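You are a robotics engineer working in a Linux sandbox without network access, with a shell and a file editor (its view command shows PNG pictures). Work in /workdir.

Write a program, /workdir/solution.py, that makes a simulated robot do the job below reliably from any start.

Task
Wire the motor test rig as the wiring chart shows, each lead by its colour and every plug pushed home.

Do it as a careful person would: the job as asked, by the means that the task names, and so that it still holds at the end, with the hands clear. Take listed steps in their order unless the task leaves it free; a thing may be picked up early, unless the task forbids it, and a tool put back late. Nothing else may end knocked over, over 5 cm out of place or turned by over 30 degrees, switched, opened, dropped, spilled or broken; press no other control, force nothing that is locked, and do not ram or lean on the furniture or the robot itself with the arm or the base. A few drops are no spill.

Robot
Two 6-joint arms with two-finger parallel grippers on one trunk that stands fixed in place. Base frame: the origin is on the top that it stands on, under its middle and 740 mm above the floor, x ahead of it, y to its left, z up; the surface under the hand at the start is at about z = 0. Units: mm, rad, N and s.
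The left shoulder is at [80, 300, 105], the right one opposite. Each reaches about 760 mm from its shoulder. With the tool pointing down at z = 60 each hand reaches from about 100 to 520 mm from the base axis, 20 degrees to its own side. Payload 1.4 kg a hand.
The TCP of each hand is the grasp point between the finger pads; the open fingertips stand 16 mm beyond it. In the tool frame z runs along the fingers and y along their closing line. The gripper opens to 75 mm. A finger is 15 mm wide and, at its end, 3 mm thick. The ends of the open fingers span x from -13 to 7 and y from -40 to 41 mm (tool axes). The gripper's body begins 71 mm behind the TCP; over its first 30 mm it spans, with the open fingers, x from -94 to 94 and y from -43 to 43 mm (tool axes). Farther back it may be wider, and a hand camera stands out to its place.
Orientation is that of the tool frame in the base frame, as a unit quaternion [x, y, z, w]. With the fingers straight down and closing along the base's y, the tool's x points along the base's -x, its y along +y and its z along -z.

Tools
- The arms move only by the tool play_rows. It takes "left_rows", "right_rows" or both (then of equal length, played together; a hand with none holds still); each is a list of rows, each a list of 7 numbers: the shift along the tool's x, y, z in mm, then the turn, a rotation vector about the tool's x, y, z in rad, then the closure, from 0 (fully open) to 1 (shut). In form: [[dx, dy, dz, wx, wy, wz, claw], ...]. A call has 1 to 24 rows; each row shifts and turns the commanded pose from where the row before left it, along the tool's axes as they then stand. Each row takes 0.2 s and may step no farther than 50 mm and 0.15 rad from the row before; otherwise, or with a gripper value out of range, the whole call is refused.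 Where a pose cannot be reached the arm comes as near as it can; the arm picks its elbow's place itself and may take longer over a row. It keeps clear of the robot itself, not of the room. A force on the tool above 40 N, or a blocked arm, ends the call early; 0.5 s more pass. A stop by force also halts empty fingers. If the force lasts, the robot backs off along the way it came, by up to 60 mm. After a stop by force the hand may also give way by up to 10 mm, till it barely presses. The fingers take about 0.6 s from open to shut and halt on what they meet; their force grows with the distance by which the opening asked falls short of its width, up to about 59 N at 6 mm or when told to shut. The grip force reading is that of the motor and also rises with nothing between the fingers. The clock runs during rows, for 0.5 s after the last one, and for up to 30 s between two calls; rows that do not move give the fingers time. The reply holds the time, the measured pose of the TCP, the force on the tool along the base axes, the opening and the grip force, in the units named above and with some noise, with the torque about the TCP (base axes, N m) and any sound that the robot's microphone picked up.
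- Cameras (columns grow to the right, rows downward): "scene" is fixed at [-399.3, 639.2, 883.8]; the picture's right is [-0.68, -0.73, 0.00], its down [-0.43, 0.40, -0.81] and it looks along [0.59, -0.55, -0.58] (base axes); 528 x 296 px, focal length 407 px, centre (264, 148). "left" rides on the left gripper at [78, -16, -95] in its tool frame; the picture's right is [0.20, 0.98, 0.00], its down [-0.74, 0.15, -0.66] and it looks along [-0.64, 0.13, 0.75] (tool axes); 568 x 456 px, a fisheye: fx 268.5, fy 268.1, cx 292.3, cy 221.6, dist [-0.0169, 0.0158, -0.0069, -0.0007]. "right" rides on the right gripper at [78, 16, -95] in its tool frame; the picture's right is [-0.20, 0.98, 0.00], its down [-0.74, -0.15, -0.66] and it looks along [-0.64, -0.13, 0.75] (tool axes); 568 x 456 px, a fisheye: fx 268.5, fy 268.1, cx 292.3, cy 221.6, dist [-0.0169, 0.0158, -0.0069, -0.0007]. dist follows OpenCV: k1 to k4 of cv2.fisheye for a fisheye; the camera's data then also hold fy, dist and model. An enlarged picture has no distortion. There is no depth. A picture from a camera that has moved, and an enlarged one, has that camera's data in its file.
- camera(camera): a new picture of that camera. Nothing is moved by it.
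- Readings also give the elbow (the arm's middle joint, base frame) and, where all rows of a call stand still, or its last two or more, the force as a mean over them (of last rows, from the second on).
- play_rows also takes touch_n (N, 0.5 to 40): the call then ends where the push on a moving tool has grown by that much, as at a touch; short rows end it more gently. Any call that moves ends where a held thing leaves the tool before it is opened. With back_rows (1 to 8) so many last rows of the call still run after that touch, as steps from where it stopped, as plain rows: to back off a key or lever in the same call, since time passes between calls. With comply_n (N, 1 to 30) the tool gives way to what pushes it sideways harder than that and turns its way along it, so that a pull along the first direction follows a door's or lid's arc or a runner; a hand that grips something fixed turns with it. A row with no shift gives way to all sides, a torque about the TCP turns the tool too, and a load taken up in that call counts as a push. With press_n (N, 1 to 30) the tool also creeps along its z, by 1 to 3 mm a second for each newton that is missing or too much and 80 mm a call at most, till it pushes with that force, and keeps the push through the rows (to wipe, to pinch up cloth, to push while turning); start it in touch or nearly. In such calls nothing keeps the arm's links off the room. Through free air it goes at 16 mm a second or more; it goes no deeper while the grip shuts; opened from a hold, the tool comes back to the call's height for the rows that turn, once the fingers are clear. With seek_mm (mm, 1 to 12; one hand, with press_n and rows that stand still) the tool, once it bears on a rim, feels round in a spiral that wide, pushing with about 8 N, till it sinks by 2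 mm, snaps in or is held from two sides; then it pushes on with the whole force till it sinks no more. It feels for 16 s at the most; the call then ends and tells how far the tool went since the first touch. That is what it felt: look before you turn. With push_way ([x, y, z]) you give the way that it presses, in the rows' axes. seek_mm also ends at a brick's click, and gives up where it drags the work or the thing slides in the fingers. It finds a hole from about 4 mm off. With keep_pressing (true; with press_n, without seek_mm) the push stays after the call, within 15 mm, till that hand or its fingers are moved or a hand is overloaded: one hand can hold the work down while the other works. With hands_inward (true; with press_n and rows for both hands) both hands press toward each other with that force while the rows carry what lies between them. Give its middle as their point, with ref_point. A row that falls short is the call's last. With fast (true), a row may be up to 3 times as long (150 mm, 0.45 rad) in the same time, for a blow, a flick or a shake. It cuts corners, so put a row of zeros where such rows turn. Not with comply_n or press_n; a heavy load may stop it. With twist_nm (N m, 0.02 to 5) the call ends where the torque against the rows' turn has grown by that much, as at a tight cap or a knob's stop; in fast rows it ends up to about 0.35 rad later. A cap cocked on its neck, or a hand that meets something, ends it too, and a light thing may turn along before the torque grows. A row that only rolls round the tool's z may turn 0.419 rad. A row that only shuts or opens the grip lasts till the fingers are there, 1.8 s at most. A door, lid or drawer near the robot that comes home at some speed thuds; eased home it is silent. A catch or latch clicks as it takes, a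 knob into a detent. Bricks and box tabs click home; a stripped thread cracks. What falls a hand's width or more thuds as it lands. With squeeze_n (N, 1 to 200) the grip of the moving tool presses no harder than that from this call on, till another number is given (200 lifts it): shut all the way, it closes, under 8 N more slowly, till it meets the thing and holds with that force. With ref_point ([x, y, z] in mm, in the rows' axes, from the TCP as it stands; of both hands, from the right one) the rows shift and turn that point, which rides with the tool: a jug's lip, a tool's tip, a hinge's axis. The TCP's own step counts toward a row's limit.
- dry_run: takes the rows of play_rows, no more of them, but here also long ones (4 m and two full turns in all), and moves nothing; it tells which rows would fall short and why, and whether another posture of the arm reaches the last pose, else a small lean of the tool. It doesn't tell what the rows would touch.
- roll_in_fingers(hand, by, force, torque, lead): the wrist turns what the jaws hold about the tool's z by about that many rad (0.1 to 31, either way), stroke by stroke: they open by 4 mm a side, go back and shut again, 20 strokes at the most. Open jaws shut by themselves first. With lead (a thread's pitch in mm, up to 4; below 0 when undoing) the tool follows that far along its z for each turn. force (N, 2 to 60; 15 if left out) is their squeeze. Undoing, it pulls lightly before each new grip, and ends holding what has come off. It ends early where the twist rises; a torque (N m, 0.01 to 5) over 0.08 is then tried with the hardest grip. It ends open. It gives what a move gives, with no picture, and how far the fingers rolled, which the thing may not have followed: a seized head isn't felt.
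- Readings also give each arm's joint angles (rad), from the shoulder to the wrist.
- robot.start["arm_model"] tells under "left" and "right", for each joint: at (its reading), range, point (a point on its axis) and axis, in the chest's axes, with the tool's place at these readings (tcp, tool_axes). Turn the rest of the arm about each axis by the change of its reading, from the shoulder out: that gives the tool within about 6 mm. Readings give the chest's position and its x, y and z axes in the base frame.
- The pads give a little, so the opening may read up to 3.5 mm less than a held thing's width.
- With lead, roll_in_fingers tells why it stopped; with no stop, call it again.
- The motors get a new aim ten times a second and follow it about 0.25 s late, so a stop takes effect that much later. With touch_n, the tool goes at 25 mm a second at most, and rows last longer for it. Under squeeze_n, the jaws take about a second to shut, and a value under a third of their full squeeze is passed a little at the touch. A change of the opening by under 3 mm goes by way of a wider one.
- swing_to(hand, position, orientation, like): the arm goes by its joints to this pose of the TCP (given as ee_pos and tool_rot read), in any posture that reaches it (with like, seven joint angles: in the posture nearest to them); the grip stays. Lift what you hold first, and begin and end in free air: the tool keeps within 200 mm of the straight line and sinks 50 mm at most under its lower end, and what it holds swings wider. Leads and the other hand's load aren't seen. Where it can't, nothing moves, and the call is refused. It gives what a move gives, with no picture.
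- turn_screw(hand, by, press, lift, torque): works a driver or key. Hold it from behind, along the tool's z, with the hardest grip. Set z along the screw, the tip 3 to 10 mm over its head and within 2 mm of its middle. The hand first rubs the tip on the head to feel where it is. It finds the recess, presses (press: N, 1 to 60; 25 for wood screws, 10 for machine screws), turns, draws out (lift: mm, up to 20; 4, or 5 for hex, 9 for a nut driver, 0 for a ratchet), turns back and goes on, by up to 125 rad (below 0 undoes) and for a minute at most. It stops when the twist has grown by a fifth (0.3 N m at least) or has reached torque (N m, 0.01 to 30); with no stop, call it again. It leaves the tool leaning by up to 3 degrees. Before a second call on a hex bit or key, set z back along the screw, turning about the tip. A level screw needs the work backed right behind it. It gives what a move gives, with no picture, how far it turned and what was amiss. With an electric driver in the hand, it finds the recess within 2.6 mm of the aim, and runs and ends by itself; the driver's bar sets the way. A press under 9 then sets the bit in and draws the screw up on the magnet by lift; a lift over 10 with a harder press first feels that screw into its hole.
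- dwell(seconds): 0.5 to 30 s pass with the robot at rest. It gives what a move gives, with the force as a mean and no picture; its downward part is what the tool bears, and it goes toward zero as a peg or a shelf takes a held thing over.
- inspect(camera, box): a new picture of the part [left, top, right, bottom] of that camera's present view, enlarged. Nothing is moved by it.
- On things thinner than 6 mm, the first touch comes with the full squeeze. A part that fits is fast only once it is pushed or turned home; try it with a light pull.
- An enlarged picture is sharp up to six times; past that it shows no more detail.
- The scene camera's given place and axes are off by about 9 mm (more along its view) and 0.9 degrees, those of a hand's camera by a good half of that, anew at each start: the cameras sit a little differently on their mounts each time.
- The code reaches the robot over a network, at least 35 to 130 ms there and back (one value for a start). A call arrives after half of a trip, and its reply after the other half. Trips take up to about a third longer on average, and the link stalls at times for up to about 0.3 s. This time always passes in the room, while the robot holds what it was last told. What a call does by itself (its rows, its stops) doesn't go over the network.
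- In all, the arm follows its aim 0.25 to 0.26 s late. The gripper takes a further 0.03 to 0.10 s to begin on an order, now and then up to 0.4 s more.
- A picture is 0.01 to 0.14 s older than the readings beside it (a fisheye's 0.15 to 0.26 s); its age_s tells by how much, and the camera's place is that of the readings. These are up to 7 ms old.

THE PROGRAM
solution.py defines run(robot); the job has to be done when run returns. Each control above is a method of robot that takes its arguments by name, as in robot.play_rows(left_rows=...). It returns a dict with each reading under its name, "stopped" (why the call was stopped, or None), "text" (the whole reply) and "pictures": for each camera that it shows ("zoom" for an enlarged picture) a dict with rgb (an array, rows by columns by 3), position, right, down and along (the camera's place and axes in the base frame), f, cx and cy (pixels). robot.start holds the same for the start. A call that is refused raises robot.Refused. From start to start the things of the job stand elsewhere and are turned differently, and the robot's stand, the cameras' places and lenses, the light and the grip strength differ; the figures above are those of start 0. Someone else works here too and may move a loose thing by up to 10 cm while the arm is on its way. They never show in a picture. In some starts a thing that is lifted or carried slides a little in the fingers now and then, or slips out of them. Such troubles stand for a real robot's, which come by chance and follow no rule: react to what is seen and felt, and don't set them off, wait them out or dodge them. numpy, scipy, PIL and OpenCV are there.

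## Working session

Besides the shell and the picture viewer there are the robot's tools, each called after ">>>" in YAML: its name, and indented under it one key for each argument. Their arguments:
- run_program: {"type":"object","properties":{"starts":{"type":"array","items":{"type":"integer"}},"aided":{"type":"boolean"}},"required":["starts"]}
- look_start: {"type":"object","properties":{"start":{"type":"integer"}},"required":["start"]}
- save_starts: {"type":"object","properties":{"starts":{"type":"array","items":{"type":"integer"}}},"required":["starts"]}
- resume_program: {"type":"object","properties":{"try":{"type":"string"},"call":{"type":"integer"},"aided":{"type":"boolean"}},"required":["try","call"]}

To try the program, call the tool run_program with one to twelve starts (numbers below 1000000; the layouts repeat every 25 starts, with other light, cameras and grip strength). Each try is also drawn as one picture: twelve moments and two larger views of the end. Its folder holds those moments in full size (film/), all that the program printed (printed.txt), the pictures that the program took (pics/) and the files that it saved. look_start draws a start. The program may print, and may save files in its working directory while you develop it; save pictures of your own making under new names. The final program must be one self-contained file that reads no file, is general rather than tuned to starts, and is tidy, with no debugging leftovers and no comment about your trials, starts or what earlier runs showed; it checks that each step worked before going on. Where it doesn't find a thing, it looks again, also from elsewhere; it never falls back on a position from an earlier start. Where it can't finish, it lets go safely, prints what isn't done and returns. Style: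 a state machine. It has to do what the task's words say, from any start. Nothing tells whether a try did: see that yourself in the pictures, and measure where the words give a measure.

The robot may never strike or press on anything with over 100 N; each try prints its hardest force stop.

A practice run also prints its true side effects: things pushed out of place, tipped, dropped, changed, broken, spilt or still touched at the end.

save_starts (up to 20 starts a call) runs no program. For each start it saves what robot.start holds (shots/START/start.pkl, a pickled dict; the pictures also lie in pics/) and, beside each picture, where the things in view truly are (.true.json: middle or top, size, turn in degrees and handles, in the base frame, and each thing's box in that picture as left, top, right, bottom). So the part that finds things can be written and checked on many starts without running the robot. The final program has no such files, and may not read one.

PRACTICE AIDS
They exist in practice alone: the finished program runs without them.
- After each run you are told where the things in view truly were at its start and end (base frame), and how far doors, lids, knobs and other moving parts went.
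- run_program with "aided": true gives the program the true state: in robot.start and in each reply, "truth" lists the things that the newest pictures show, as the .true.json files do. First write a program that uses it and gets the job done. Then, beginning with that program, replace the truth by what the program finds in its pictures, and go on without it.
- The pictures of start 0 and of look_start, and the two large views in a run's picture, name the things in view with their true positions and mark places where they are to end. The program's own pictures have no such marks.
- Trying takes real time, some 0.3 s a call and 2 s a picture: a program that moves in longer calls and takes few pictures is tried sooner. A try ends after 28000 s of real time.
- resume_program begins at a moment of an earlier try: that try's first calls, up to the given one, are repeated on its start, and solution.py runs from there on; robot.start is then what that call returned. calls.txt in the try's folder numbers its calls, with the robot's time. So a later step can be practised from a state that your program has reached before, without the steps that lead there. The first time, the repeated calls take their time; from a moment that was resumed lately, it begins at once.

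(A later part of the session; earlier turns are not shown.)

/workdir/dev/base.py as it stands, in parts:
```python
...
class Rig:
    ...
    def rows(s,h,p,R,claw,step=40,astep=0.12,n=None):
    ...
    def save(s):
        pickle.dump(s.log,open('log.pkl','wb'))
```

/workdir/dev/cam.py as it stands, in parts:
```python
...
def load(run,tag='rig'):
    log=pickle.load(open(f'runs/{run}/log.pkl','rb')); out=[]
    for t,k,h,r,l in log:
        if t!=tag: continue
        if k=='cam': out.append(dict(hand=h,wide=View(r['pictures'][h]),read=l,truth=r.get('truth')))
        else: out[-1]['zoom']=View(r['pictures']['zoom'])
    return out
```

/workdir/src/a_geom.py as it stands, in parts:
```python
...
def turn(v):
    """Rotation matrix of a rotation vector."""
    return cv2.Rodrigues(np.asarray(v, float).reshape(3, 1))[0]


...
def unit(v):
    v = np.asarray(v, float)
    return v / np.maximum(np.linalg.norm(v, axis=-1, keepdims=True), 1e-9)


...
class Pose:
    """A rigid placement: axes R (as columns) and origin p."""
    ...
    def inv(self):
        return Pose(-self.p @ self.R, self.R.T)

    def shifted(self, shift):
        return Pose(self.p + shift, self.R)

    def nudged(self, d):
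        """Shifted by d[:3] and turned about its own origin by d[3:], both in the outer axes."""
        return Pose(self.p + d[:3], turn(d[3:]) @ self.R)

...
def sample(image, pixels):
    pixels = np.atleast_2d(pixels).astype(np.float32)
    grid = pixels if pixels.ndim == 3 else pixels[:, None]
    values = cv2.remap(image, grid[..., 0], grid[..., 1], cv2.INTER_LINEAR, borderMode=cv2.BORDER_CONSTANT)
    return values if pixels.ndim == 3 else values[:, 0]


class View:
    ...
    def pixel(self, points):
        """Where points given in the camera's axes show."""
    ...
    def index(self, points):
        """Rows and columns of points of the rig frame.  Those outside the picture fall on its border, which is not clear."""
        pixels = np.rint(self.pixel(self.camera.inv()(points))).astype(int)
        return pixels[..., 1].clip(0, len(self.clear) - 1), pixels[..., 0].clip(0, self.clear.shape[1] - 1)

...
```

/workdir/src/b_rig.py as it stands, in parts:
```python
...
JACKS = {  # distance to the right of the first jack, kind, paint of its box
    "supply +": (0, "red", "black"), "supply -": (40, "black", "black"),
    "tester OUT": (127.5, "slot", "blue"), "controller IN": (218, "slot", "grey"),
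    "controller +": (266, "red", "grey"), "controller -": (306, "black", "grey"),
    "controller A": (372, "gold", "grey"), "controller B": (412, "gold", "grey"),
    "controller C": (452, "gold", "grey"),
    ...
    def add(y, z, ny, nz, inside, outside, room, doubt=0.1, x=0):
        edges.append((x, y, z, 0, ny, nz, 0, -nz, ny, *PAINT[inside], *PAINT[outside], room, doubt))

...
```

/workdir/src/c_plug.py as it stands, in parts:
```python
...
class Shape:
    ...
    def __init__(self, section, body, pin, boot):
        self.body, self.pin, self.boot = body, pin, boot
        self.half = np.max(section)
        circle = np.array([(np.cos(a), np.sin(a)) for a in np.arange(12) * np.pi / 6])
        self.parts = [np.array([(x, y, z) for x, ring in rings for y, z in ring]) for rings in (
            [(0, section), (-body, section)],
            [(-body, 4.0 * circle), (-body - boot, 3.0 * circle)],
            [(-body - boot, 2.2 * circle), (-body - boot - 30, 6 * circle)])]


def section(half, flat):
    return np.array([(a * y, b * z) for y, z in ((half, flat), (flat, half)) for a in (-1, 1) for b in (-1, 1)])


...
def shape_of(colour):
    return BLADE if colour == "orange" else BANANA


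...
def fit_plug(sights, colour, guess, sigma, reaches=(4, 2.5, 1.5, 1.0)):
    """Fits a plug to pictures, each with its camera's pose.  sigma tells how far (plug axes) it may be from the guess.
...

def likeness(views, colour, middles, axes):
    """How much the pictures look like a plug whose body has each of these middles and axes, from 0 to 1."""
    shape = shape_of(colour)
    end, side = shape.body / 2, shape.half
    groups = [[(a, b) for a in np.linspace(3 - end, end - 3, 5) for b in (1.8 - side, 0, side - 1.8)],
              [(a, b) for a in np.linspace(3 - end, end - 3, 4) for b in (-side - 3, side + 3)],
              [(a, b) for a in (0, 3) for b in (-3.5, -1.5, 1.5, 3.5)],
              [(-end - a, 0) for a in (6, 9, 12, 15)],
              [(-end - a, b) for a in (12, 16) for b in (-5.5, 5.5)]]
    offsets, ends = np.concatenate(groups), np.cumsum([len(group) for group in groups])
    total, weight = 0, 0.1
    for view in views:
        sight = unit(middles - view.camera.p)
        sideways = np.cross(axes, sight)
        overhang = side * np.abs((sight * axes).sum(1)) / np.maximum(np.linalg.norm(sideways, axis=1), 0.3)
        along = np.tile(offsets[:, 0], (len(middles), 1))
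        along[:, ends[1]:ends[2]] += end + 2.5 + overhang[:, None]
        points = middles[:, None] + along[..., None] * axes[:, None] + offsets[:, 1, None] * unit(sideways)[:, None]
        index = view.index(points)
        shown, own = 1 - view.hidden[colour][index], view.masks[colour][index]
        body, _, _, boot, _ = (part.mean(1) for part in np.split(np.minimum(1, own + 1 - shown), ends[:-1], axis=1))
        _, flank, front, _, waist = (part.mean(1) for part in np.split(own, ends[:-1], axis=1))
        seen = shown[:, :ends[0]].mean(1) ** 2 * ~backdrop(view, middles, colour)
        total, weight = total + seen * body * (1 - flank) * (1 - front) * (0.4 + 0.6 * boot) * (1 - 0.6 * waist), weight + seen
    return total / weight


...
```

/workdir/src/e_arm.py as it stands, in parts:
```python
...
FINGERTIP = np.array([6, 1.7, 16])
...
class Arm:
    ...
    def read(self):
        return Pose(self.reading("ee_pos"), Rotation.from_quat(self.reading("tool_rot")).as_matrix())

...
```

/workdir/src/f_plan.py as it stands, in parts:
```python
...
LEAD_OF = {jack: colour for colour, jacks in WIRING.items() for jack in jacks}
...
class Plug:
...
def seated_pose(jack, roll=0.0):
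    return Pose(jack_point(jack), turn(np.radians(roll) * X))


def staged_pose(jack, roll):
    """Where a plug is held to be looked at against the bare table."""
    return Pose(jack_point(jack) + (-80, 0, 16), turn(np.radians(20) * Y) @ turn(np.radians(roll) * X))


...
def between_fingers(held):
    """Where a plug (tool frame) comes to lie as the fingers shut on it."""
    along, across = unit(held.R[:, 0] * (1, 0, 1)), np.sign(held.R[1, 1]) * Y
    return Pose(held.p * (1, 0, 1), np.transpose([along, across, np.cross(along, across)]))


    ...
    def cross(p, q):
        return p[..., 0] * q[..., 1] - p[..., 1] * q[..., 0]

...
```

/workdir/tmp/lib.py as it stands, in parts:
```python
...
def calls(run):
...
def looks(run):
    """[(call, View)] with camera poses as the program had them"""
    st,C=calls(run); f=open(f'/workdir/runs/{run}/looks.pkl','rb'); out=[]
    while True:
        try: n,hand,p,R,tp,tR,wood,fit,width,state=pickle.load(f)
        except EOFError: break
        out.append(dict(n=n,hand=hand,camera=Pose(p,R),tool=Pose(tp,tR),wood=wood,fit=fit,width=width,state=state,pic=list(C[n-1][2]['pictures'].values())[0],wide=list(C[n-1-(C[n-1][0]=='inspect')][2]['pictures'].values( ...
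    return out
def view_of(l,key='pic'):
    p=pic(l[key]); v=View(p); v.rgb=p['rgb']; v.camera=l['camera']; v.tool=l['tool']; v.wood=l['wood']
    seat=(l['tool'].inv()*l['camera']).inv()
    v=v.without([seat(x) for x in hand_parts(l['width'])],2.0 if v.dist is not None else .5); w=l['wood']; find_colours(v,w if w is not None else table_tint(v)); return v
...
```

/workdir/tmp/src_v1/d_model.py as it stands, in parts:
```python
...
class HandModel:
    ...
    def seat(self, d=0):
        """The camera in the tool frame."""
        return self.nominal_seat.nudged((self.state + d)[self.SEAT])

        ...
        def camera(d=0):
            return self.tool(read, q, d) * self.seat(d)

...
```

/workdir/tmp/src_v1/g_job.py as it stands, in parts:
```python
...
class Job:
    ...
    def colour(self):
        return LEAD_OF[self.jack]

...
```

View /workdir/tmp/a.png

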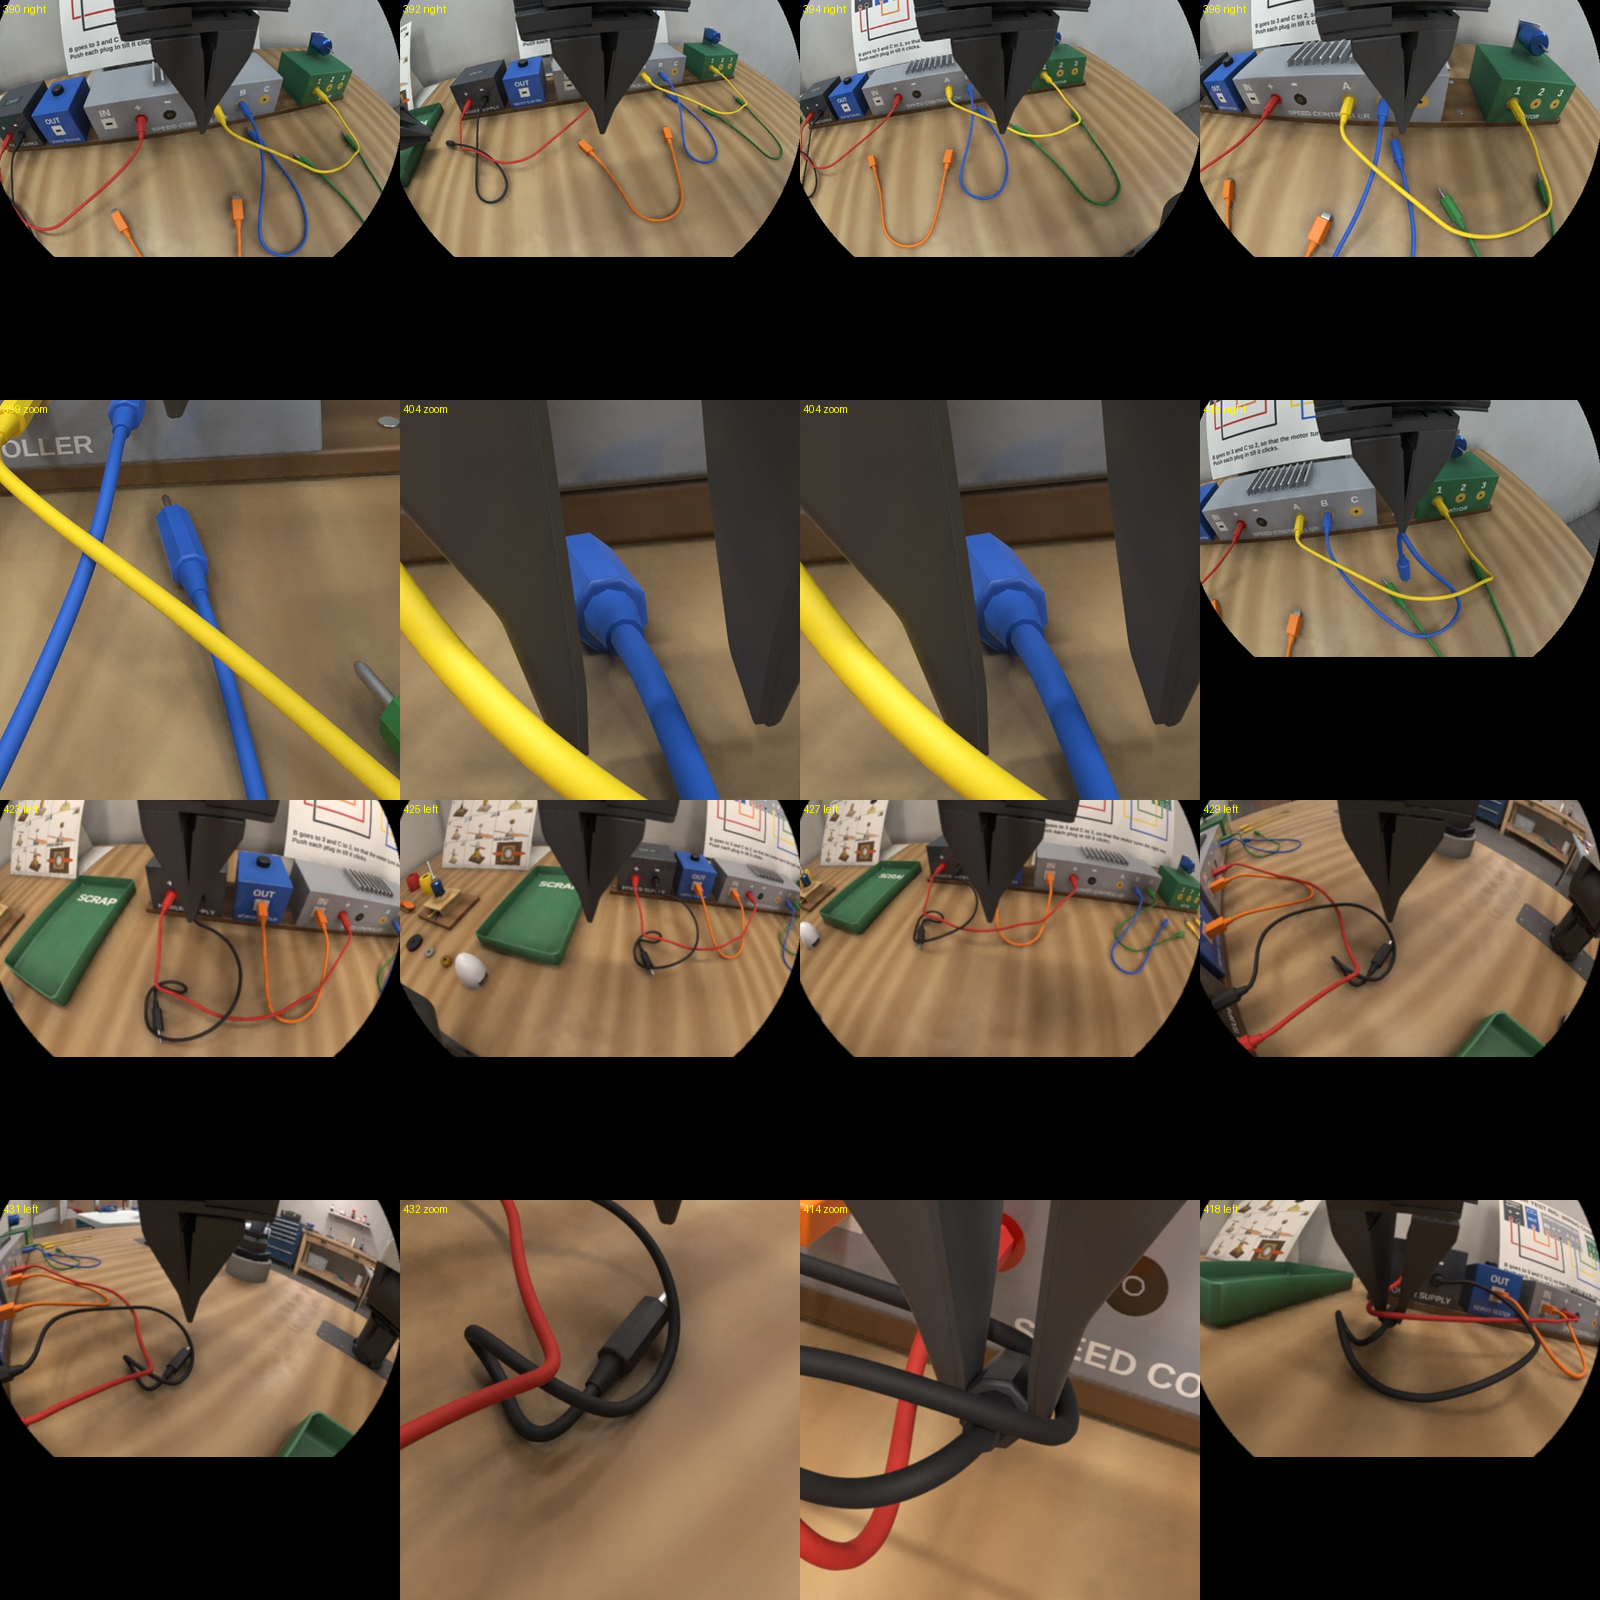

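```bash
cd /workdir && cat > dev/msgs.py <<'E'
import pickle,glob,re,collections,sys
K=collections.Counter(); ex={}
for pat in sys.argv[1:]:
  for fn in glob.glob(f'/workdir/runs/{pat}*/calls.pkl'):
    f=open(fn,'rb'); pickle.load(f); i=0
    while True:
        try: n,kw,r=pickle.load(f); i+=1
        except Exception: break
        if n!='play_rows': continue
        for l in ([r] if isinstance(r,str) else r['text'].splitlines()):
            if l.startswith(('t:','left_','right_','chest','stops so')) or 'joints allow' in l: continue
            k=re.sub(r'left|right','H',re.sub(r'-?\d+\.?\d*','N',l))[:260]; K[k]+=1; ex[k]=(fn.split('/')[-2],i)
for k,c in K.most_common(): print(c,ex[k],k)
E
python3 dev/msgs.py 011 012 013 014
```

```text
1073 ('014_start7', 699) head pan, tilt: [N, N]
344 ('014_start6', 1053) H hand out of reach, approached as far as the arm can: row N (row N: the arm would meet the other arm; short by N mm and N rad)
270 ('014_start11', 330) H hand out of reach, approached as far as the arm can: row N (row N: joint N at its end (N is at the shoulder); short by N mm and N rad)
129 ('014_start11', 548) heard: snap
42 ('014_start11', 354) H hand out of reach, approached as far as the arm can: row N (row N: the arm can't take that pose from this posture; short by N mm and N rad)
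22 ('014_start1', 320) H hand out of reach, approached as far as the arm can: row N (row N: the arm would meet the robot's body; short by N mm and N rad)
21 ('014_start6', 676) stopped in row N (H hand): the arm was blocked; the commanded pose is now the measured one
20 ('011_start0', 615) stopped in row N (H hand): the arm was blocked (hand on something outside); the commanded pose is now the measured one
19 ('014_start11', 286) stopped in row N (H hand): the force on the tool passed its limit at N N (the readings are from after the stop); the commanded pose is now the measured one
7 ('014_start6', 725) stopped in row N (H hand): the force on the tool passed its limit at N N (the readings are from after the stop) (hand on the other arm); the commanded pose is now the measured one
3 ('011_start0', 756) heard: pop
3 ('014_start1', 219) stopped in row N (H hand): the held thing H the tool; the commanded pose is now the measured one
3 ('014_start6', 246) H hand out of reach, approached as far as the arm can: row N (row N: joint N, N at its end (N is at the shoulder); short by N mm and N rad)
```

```bash
cd /workdir && python3 - <<'E'
s=open('src/c_plug.py').read()
s=s.replace("""        self.half = np.max(section)
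""","""        self.half = np.max(section)
        corners = np.c_[np.zeros(len(section)), section[np.argsort(np.arctan2(*section.T))]]
        self.rim = np.linspace(corners, np.roll(corners, 1, 0), 6, False, axis=1).reshape(-1, 3)
""")
s=s.replace('''def likeness(views''','''def sharpest(view, camera, colour, poses, costs):
    """Of these poses of a plug, the one whose two ends lie best on edges of the picture, and how well, from 0 to 1."""
    shape, shade, scores = shape_of(colour), np.log(view.image + 10), []
    along = np.roll(shape.rim, -1, 0) - shape.rim
    outward = unit(np.cross(along, X)) * np.sign(np.cross(along, X)[0] @ shape.rim[0])
    for pose in poses:
        in_camera, parts = camera.inv() * pose, []
        eye = in_camera.inv().p
        facing = ((eye - shape.rim) * outward).sum(1) > 0
        across = np.abs(unit(along) @ unit(np.cross(eye, X))) > 0.5
        rear = shape.rim - shape.body * X
        beside_boot = np.abs(shape.rim @ unit(np.cross(eye, X))) > 3.3
        for points, chosen in ((shape.rim, facing & across), (rear, facing & across), (rear, ~facing & across & beside_boot)):
            pixels, normal, scale = view.across(in_camera(points), outward @ in_camera.R.T, unit(along) @ in_camera.R.T)
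            step = normal * 0.3 * view.focal[0] / np.linalg.norm(eye)
            contrast = np.linalg.norm(sample(shade, pixels + step) - sample(shade, pixels - step), axis=1)
            own = np.maximum(sample(view.masks[colour], pixels + 3 * step), sample(view.masks[colour], pixels - 3 * step))
            weight = chosen * sample(view.clear, pixels)
            parts.append((weight * np.tanh(contrast / 0.3) * (own if points is rear else 1)).sum() / (weight.sum() + 1))
        scores.append(parts)
    scores = np.array(scores)
    best = np.argmax(scores.mean(1) - costs)
    return poses[best], scores[best]


def likeness(views''')
open('src/c_plug.py','w').write(s)
E
cat > tmp/s.py <<'E'
exec(open('/workdir/tmp/lib.py').read())
exec(open('/workdir/src/f_plan.py').read())
import glob,re
R=collections.defaultdict(list); ims=[]
for run in [f'014_start{k}' for k in (0,1,2,3,5,7,8,9,10,11)]:
    L={l['n']:l for l in looks(run)}
    for ln in open(f'runs/{run}/notes.txt'):
        w=ln.split()
        if w[3]!='seated': continue
        jack=' '.join(w[4:6]); l=L[int(w[0])]; v=view_of(l); xs=np.arange(-6,3,.15)
        pose,sc=sharpest(v,v.camera,LEAD_OF[jack],[seated_pose(jack).shifted(x*X) for x in xs],0)
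        old=fit_plug([(v,v.camera)],LEAD_OF[jack],seated_pose(jack).shifted(-1.5*X),[3,.5,.5,.3,.03,.03])
        R[jack].append(f"{pose.p[0]:.1f}({sc.mean():.1f}{'' if l['fit']>25 else '!'})")
        if len(R[jack])==2:
            im=v.rgb.copy(); sh=shape_of(LEAD_OF[jack])
            for u in v.pixel(v.camera.inv()(pose(np.r_[sh.rim,sh.rim-sh.body*X]))): cv2.circle(im,tuple(int(round(x)) for x in u),1,(255,0,255),-1)
            H=im.shape[0]; im=im[H//5:-H//5,H//5:-H//5]; ims.append(cv2.resize(np.ascontiguousarray(im[::-1,::-1]),(400,400),interpolation=cv2.INTER_AREA))
for j in JACKS: print(j,*R[j])
W=np.zeros((1200,1600,3),np.uint8)
for k,i in enumerate(ims): W[k//4*400:k//4*400+400,k%4*400:k%4*400+400]=i
Image.fromarray(W).save('tmp/a.png')
E
python3 tmp/s.py
```

```text
supply + 0.2(0.7) 1.1(0.7) 0.8(0.7) 0.2(0.7) -0.1(0.7) -0.3(0.8) 0.0(0.7) -0.3(0.8) 0.2(0.7)
supply - 0.8(0.7) 0.3(0.8) 0.2(0.7) 0.3(0.7) 0.5(0.7) 0.5(0.8) 0.3(0.6) -0.1(0.8) 0.5(0.7)
tester OUT 0.0(0.7) 0.0(0.7) -0.3(0.7) -0.1(0.7) -0.6(0.8) -0.7(0.5)
controller IN -0.1(0.8) -3.3(0.2!) -0.3(0.7) -0.3(0.8) 0.0(0.8) 0.0(0.7) -0.3(0.8) -0.6(0.8) -0.1(0.7)
controller + 0.3(0.7) 1.1(0.2!) 0.0(0.7) 0.0(0.7) 0.3(0.7) 0.0(0.7) 0.3(0.7) 0.2(0.7) -0.1(0.7) 0.8(0.7)
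controller - 0.0(0.7) -1.9(0.3!) 0.0(0.6) 0.3(0.8) -0.1(0.6) -0.4(0.7) 0.3(0.7) 0.5(0.7) 0.5(0.7)
controller A 0.0(0.6) -0.3(0.7) -0.4(0.6) -0.1(0.7) -0.1(0.7) 0.3(0.7)
controller B 0.8(0.7) -0.1(0.7) -0.3(0.7) -0.1(0.7) 0.2(0.7) 0.6(0.7) 0.2(0.7) -0.1(0.7) 0.0(0.7)
controller C 0.2(0.7) 0.0(0.7) 0.3(0.6) 0.2(0.6) -0.1(0.7) 0.0(0.6) 0.2(0.7) 0.0(0.7) 0.0(0.7)
motor 1 0.0(0.7) 0.0(0.6) 0.0(0.7) -0.1(0.7) 0.2(0.7)
motor 2 0.0(0.6) -0.6(0.7!) 0.2(0.7) 0.2(0.7) 0.0(0.7) 0.0(0.6)
motor 3 0.5(0.7) 0.5(0.7) 0.6(0.7) 0.0(0.7)
```

View /workdir/tmp/a.png

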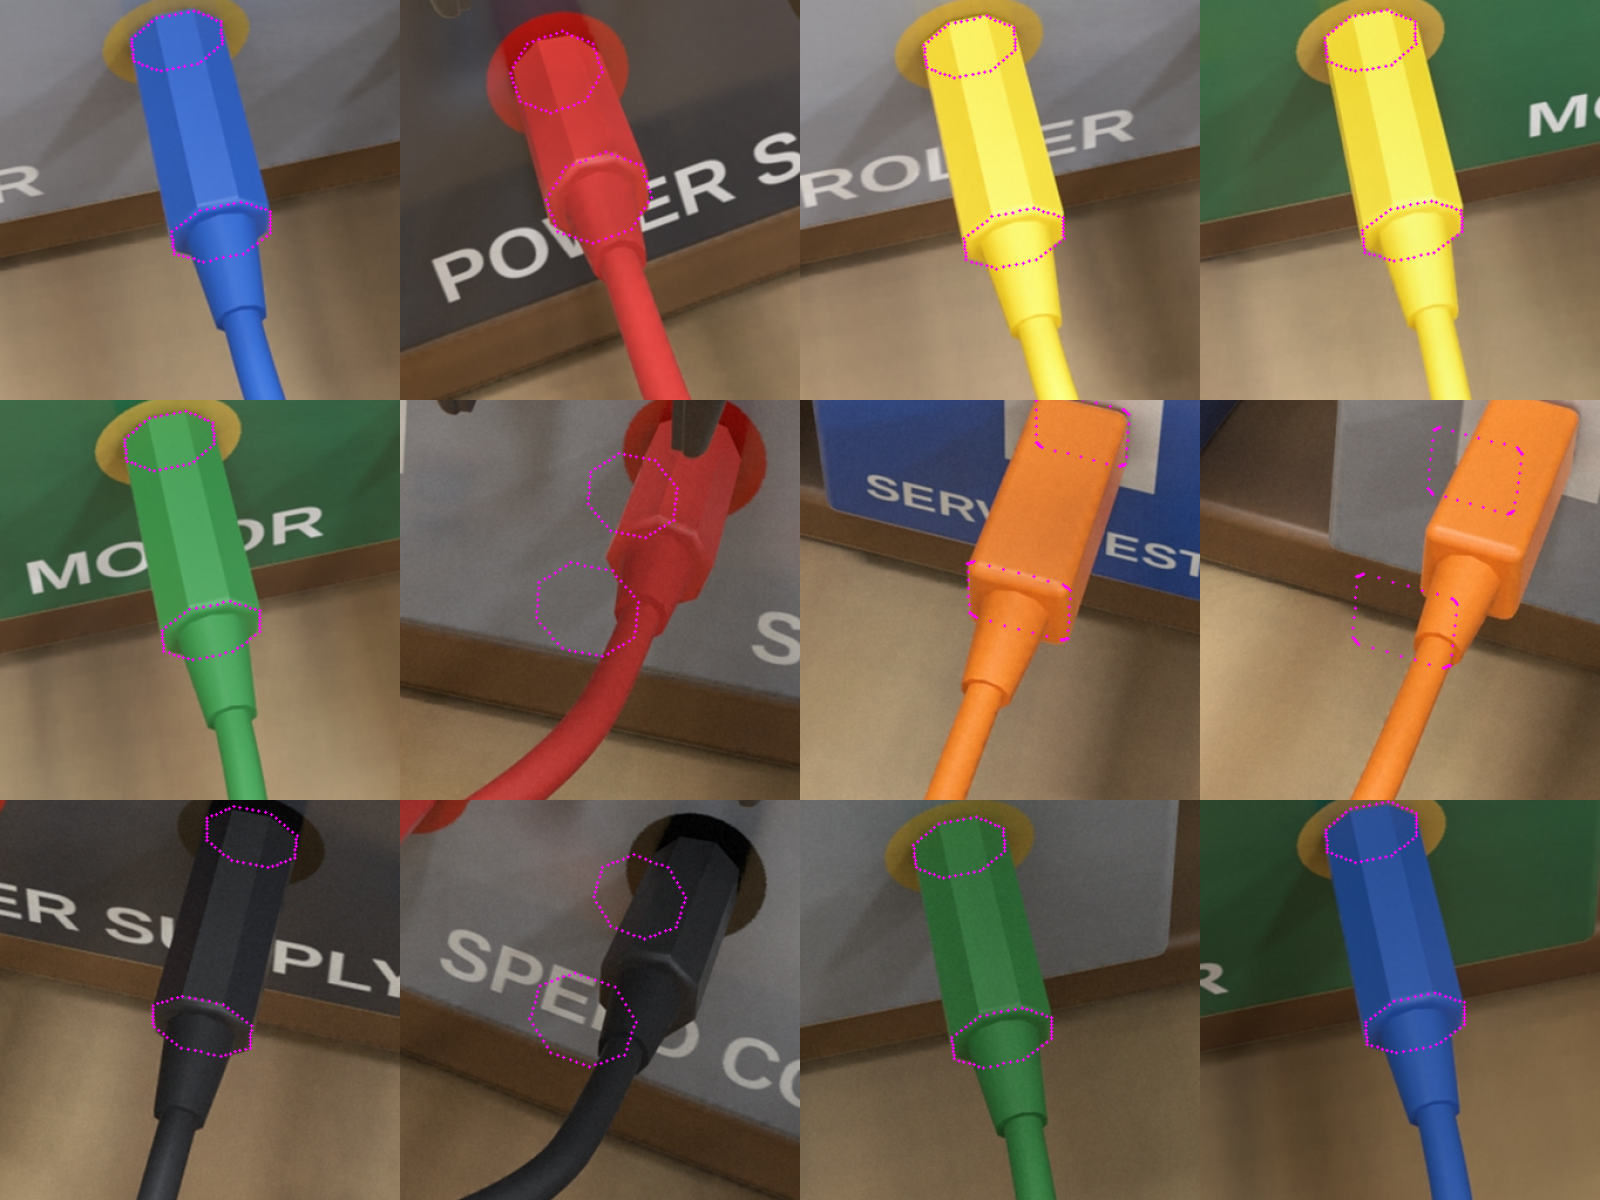

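```bash
cd /workdir && python3 - <<'E'
s=open('src/c_plug.py').read()
a=s.index("def sharpest("); b=s.index("def likeness(")
s=s[:a]+'''def sharpest(view, camera, colour, guess, nudges, costs=0):
    """Which nudge (plug axes) lays the rims of a plug's body best on edges of the picture, and how well, from 0 to 1."""
    shape, shade, scores = shape_of(colour), np.log(view.image + 10), 0
    in_camera, turns = camera.inv() * guess, Rotation.from_rotvec(nudges[:, 3:]).as_matrix()
    up = shape.rim @ unit(in_camera.inv().p * (0, 1, 1))
    aside = np.sqrt(np.maximum(0, (shape.rim ** 2).sum(1) - up ** 2))
    for x, chosen in ((0, up > 3.5), (-shape.body, up > 3.5), (-shape.body, (up < -2.5) & (aside > 2.8))):
        rim = shape.rim[chosen]
        on, beyond = (view.pixel(in_camera((points + x * X) @ turns.transpose(0, 2, 1) + nudges[:, None, :3])) for points in (rim, 1.1 * rim))
        step = unit(beyond - on) * 0.3 * view.focal[0] / np.linalg.norm(in_camera(x * X))
        contrast = np.tanh(np.linalg.norm(sample(shade, on + step) - sample(shade, on - step), axis=2) / 0.3)
        if x:
            contrast *= np.maximum(*(sample(view.masks[colour], on + k * step) for k in (-3, 3)))
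        shown = sample(view.clear if not x else 1 - view.hidden[colour] * (1 - view.masks[colour]), on - 3 * step)
        scores = scores + (shown * contrast).sum(1) / (shown.sum(1) + 1) / 3
    best = np.argmax(scores - costs)
    return nudges[best], scores[best]


'''+s[b:]
s=s.replace('sample(view.clear if not x else 1 - view.hidden[colour] * (1 - view.masks[colour]), on - 3 * step)','sample(view.clear, on + step) * sample(view.clear, on - step)')
s=s.replace("self.rim = np.linspace(corners, np.roll(corners, 1, 0), 6, False, axis=1).reshape(-1, 3)",
"self.rim = np.vstack([np.linspace(a, b, int(np.linalg.norm(b - a) / 0.6), False) for a, b in zip(corners, np.roll(corners, 1, 0))])")
open('src/c_plug.py','w').write(s)
E
cat > tmp/s2.py <<'E'
exec(open('/workdir/tmp/lib.py').read())
exec(open('/workdir/src/f_plan.py').read())
import glob,re
ims=[]; out=[]
def slips(held):
    grip=held.inv()(FINGERTIP*(1,0,1)-4*Z); rows=[];costs=[]
    for dx in (-3,0,3):
      for dz in np.arange(-4,4.1,.25):
        for th in np.arange(-24,24.1,1.):
            r=np.radians(th)*Y; rows.append(np.r_[grip-turn(r)@grip+(dx,0,dz),r]); costs.append(.02*np.sqrt((dx/2)**2+(dz/1)**2+(th/4)**2))
    return np.array(rows),np.array(costs)
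for run in [f'014_start{k}' for k in sys.argv[1:]]:
    L={l['n']:l for l in looks(run)}; done=set()
    for ln in open(f'runs/{run}/notes.txt'):
        w=ln.split()
        if w[3]=='STATE': colour=w[5]
        if w[3]=='way' and w[5] in('True','False'): off=[float(x) for x in re.findall(r'-?\d+\.?\d*',' '.join(w[7:]))]
        if w[3]!='in' or w[0] in done: continue
        done.add(w[0]); l=L[int(w[0])]; v=view_of(l); seat=l['tool'].inv()*l['camera']
        plug=(staged_pose('supply +',0)); R=l['tool'].R.T@plug.R
        held=Pose([0,0,0],R); held=between_fingers(held.shifted(FINGERTIP*(1,0,1)-R@np.array(off[:3])))
        N,c=slips(held); t=time.time(); n,sc=sharpest(v,seat,colour,held,N,c); t=time.time()-t
        pose=held*Pose().nudged(n); sh=shape_of(colour); tip=Pose().nudged(n)(sh.pin*X)
        out.append(f"{run[9:]}:{w[0]} {colour[:3]} tip{tip[2]:.1f} th{n[4]*57:.0f} {sc:.2f}")
        if sc<.5 or abs(tip[2])>1.5:
            im=v.rgb.copy()
            for P,col in((held,(0,255,255)),(pose,(255,0,255))):
              for u in v.pixel(seat.inv()(P(np.r_[sh.rim,sh.rim-sh.body*X]))): cv2.circle(im,tuple(int(round(x)) for x in u),1,col,-1)
            H=im.shape[0]; im=im[H//4:-H//4,H//4:-H//4]; im=cv2.resize(np.ascontiguousarray(im[::-1,::-1]),(320,320),interpolation=cv2.INTER_AREA); cv2.putText(im,out[-1],(3,14),0,.5,(255,255,0)); ims.append(im)
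print(' | '.join(out),t,len(ims))
W=np.zeros((320*min(4,(len(ims)+4)//5),1600,3),np.uint8)
for k,i in enumerate(ims[:20]): W[k//5*320:k//5*320+320,k%5*320:k%5*320+320]=i
Image.fromarray(W).save('tmp/a.png')
E
python3 tmp/s2.py 0 2 5 7 9 11
```

```text
0:101 red tip1.1 th-1 0.83 | 0:149 bla tip-0.2 th0 0.83 | 0:189 red tip0.5 th0 0.78 | 0:234 blu tip2.0 th-4 0.74 | 0:290 yel tip1.3 th-2 0.79 | 0:337 yel tip0.2 th0 0.81 | 0:375 gre tip6.9 th-9 0.59 | 0:438 gre tip4.4 th-5 0.80 | 0:483 ora tip1.0 th-3 0.83 | 0:511 ora tip1.2 th-1 0.82 | 0:544 ora tip2.7 th-4 0.88 | 0:592 gre tip1.3 th-2 0.80 | 0:643 bla tip-8.9 th8 0.44 | 0:691 ora tip-0.5 th2 0.86 | 2:87 gre tip0.0 th0 0.83 | 2:148 blu tip0.6 th-1 0.80 | 2:187 red tip0.9 th-1 0.82 | 2:226 red tip-0.5 th0 0.82 | 2:270 bla tip6.1 th-9 0.85 | 2:312 ora tip-0.5 th-2 0.87 | 2:369 ora tip0.5 th1 0.84 | 2:414 bla tip4.5 th-8 0.81 | 2:477 yel tip-0.2 th0 0.84 | 2:523 yel tip0.5 th-2 0.87 | 5:67 gre tip0.2 th0 0.85 | 5:113 red tip0.6 th-1 0.85 | 5:157 red tip0.4 th1 0.85 | 5:198 ora tip0.2 th0 0.87 | 5:225 ora tip0.2 th0 0.90 | 5:264 ora tip-0.0 th-2 0.89 | 5:291 ora tip-0.8 th-2 0.84 | 5:318 bla tip0.1 th-1 0.83 | 5:363 bla tip0.1 th-1 0.84 | 5:440 ora tip1.0 th1 0.86 | 5:523 yel tip0.4 th-1 0.86 | 5:567 gre tip0.6 th-1 0.84 | 5:609 blu tip0.2 th0 0.86 | 5:655 blu tip0.5 th0 0.85 | 7:63 gre tip-0.2 th0 0.89 | 7:104 gre tip0.2 th0 0.88 | 7:141 red tip0.0 th0 0.87 | 7:181 bla tip0.8 th-2 0.81 | 7:227 red tip1.5 th-2 0.88 | 7:272 ora tip0.2 th-1 0.87 | 7:299 ora tip0.3 th5 0.90 | 7:326 blu tip0.2 th0 0.88 | 7:367 ora tip1.2 th0 0.89 | 7:396 bla tip-1.2 th0 0.83 | 7:435 ora tip0.3 th1 0.87 | 7:462 ora tip0.5 th1 0.91 | 7:489 ora tip-0.5 th2 0.87 | 7:530 ora tip1.8 th4 0.63 | 7:560 ora tip-0.6 th3 0.89 | 7:589 ora tip1.5 th0 0.91 | 9:61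 gre tip-0.5 th0 0.86 | 9:104 blu tip-0.2 th0 0.87 | 9:143 blu tip0.2 th0 0.85 | 9:186 ora tip2.5 th-3 0.86 | 9:213 ora tip-0.6 th-1 0.85 | 9:240 red tip0.5 th0 0.87 | 9:280 ora tip0.7 th-1 0.86 | 9:318 bla tip1.0 th-2 0.84 | 9:355 bla tip1.2 th0 0.82 | 9:393 red tip0.0 th0 0.82 | 9:420 red tip0.8 th0 0.84 | 9:447 red tip0.2 th0 0.78 | 9:488 ora tip-0.1 th-2 0.87 | 9:536 yel tip-0.1 th1 0.86 | 11:63 gre tip1.5 th-2 0.80 | 11:113 red tip0.8 th-2 0.84 | 11:152 red tip0.6 th-1 0.88 | 11:192 bla tip0.1 th1 0.58 | 11:219 ora tip-0.0 th-3 0.79 | 11:246 bla tip-0.1 th-1 0.83 | 11:291 bla tip-1.0 th-4 0.83 | 11:332 blu tip3.4 th-5 0.85 | 11:378 yel tip2.1 th-2 0.82 | 11:405 yel tip0.9 th-1 0.84 | 11:433 yel tip0.8 th0 0.82 | 11:466 gre tip0.5 th0 0.85 | 11:503 yel tip0.0 th0 0.81 | 11:536 yel tip-0.2 th0 0.85 | 11:577 yel tip-0.2 th0 0.82 | 11:629 yel tip0.8 th0 0.82 | 11:662 blu tip0.0 th0 0.84 0.04680895805358887 13
```

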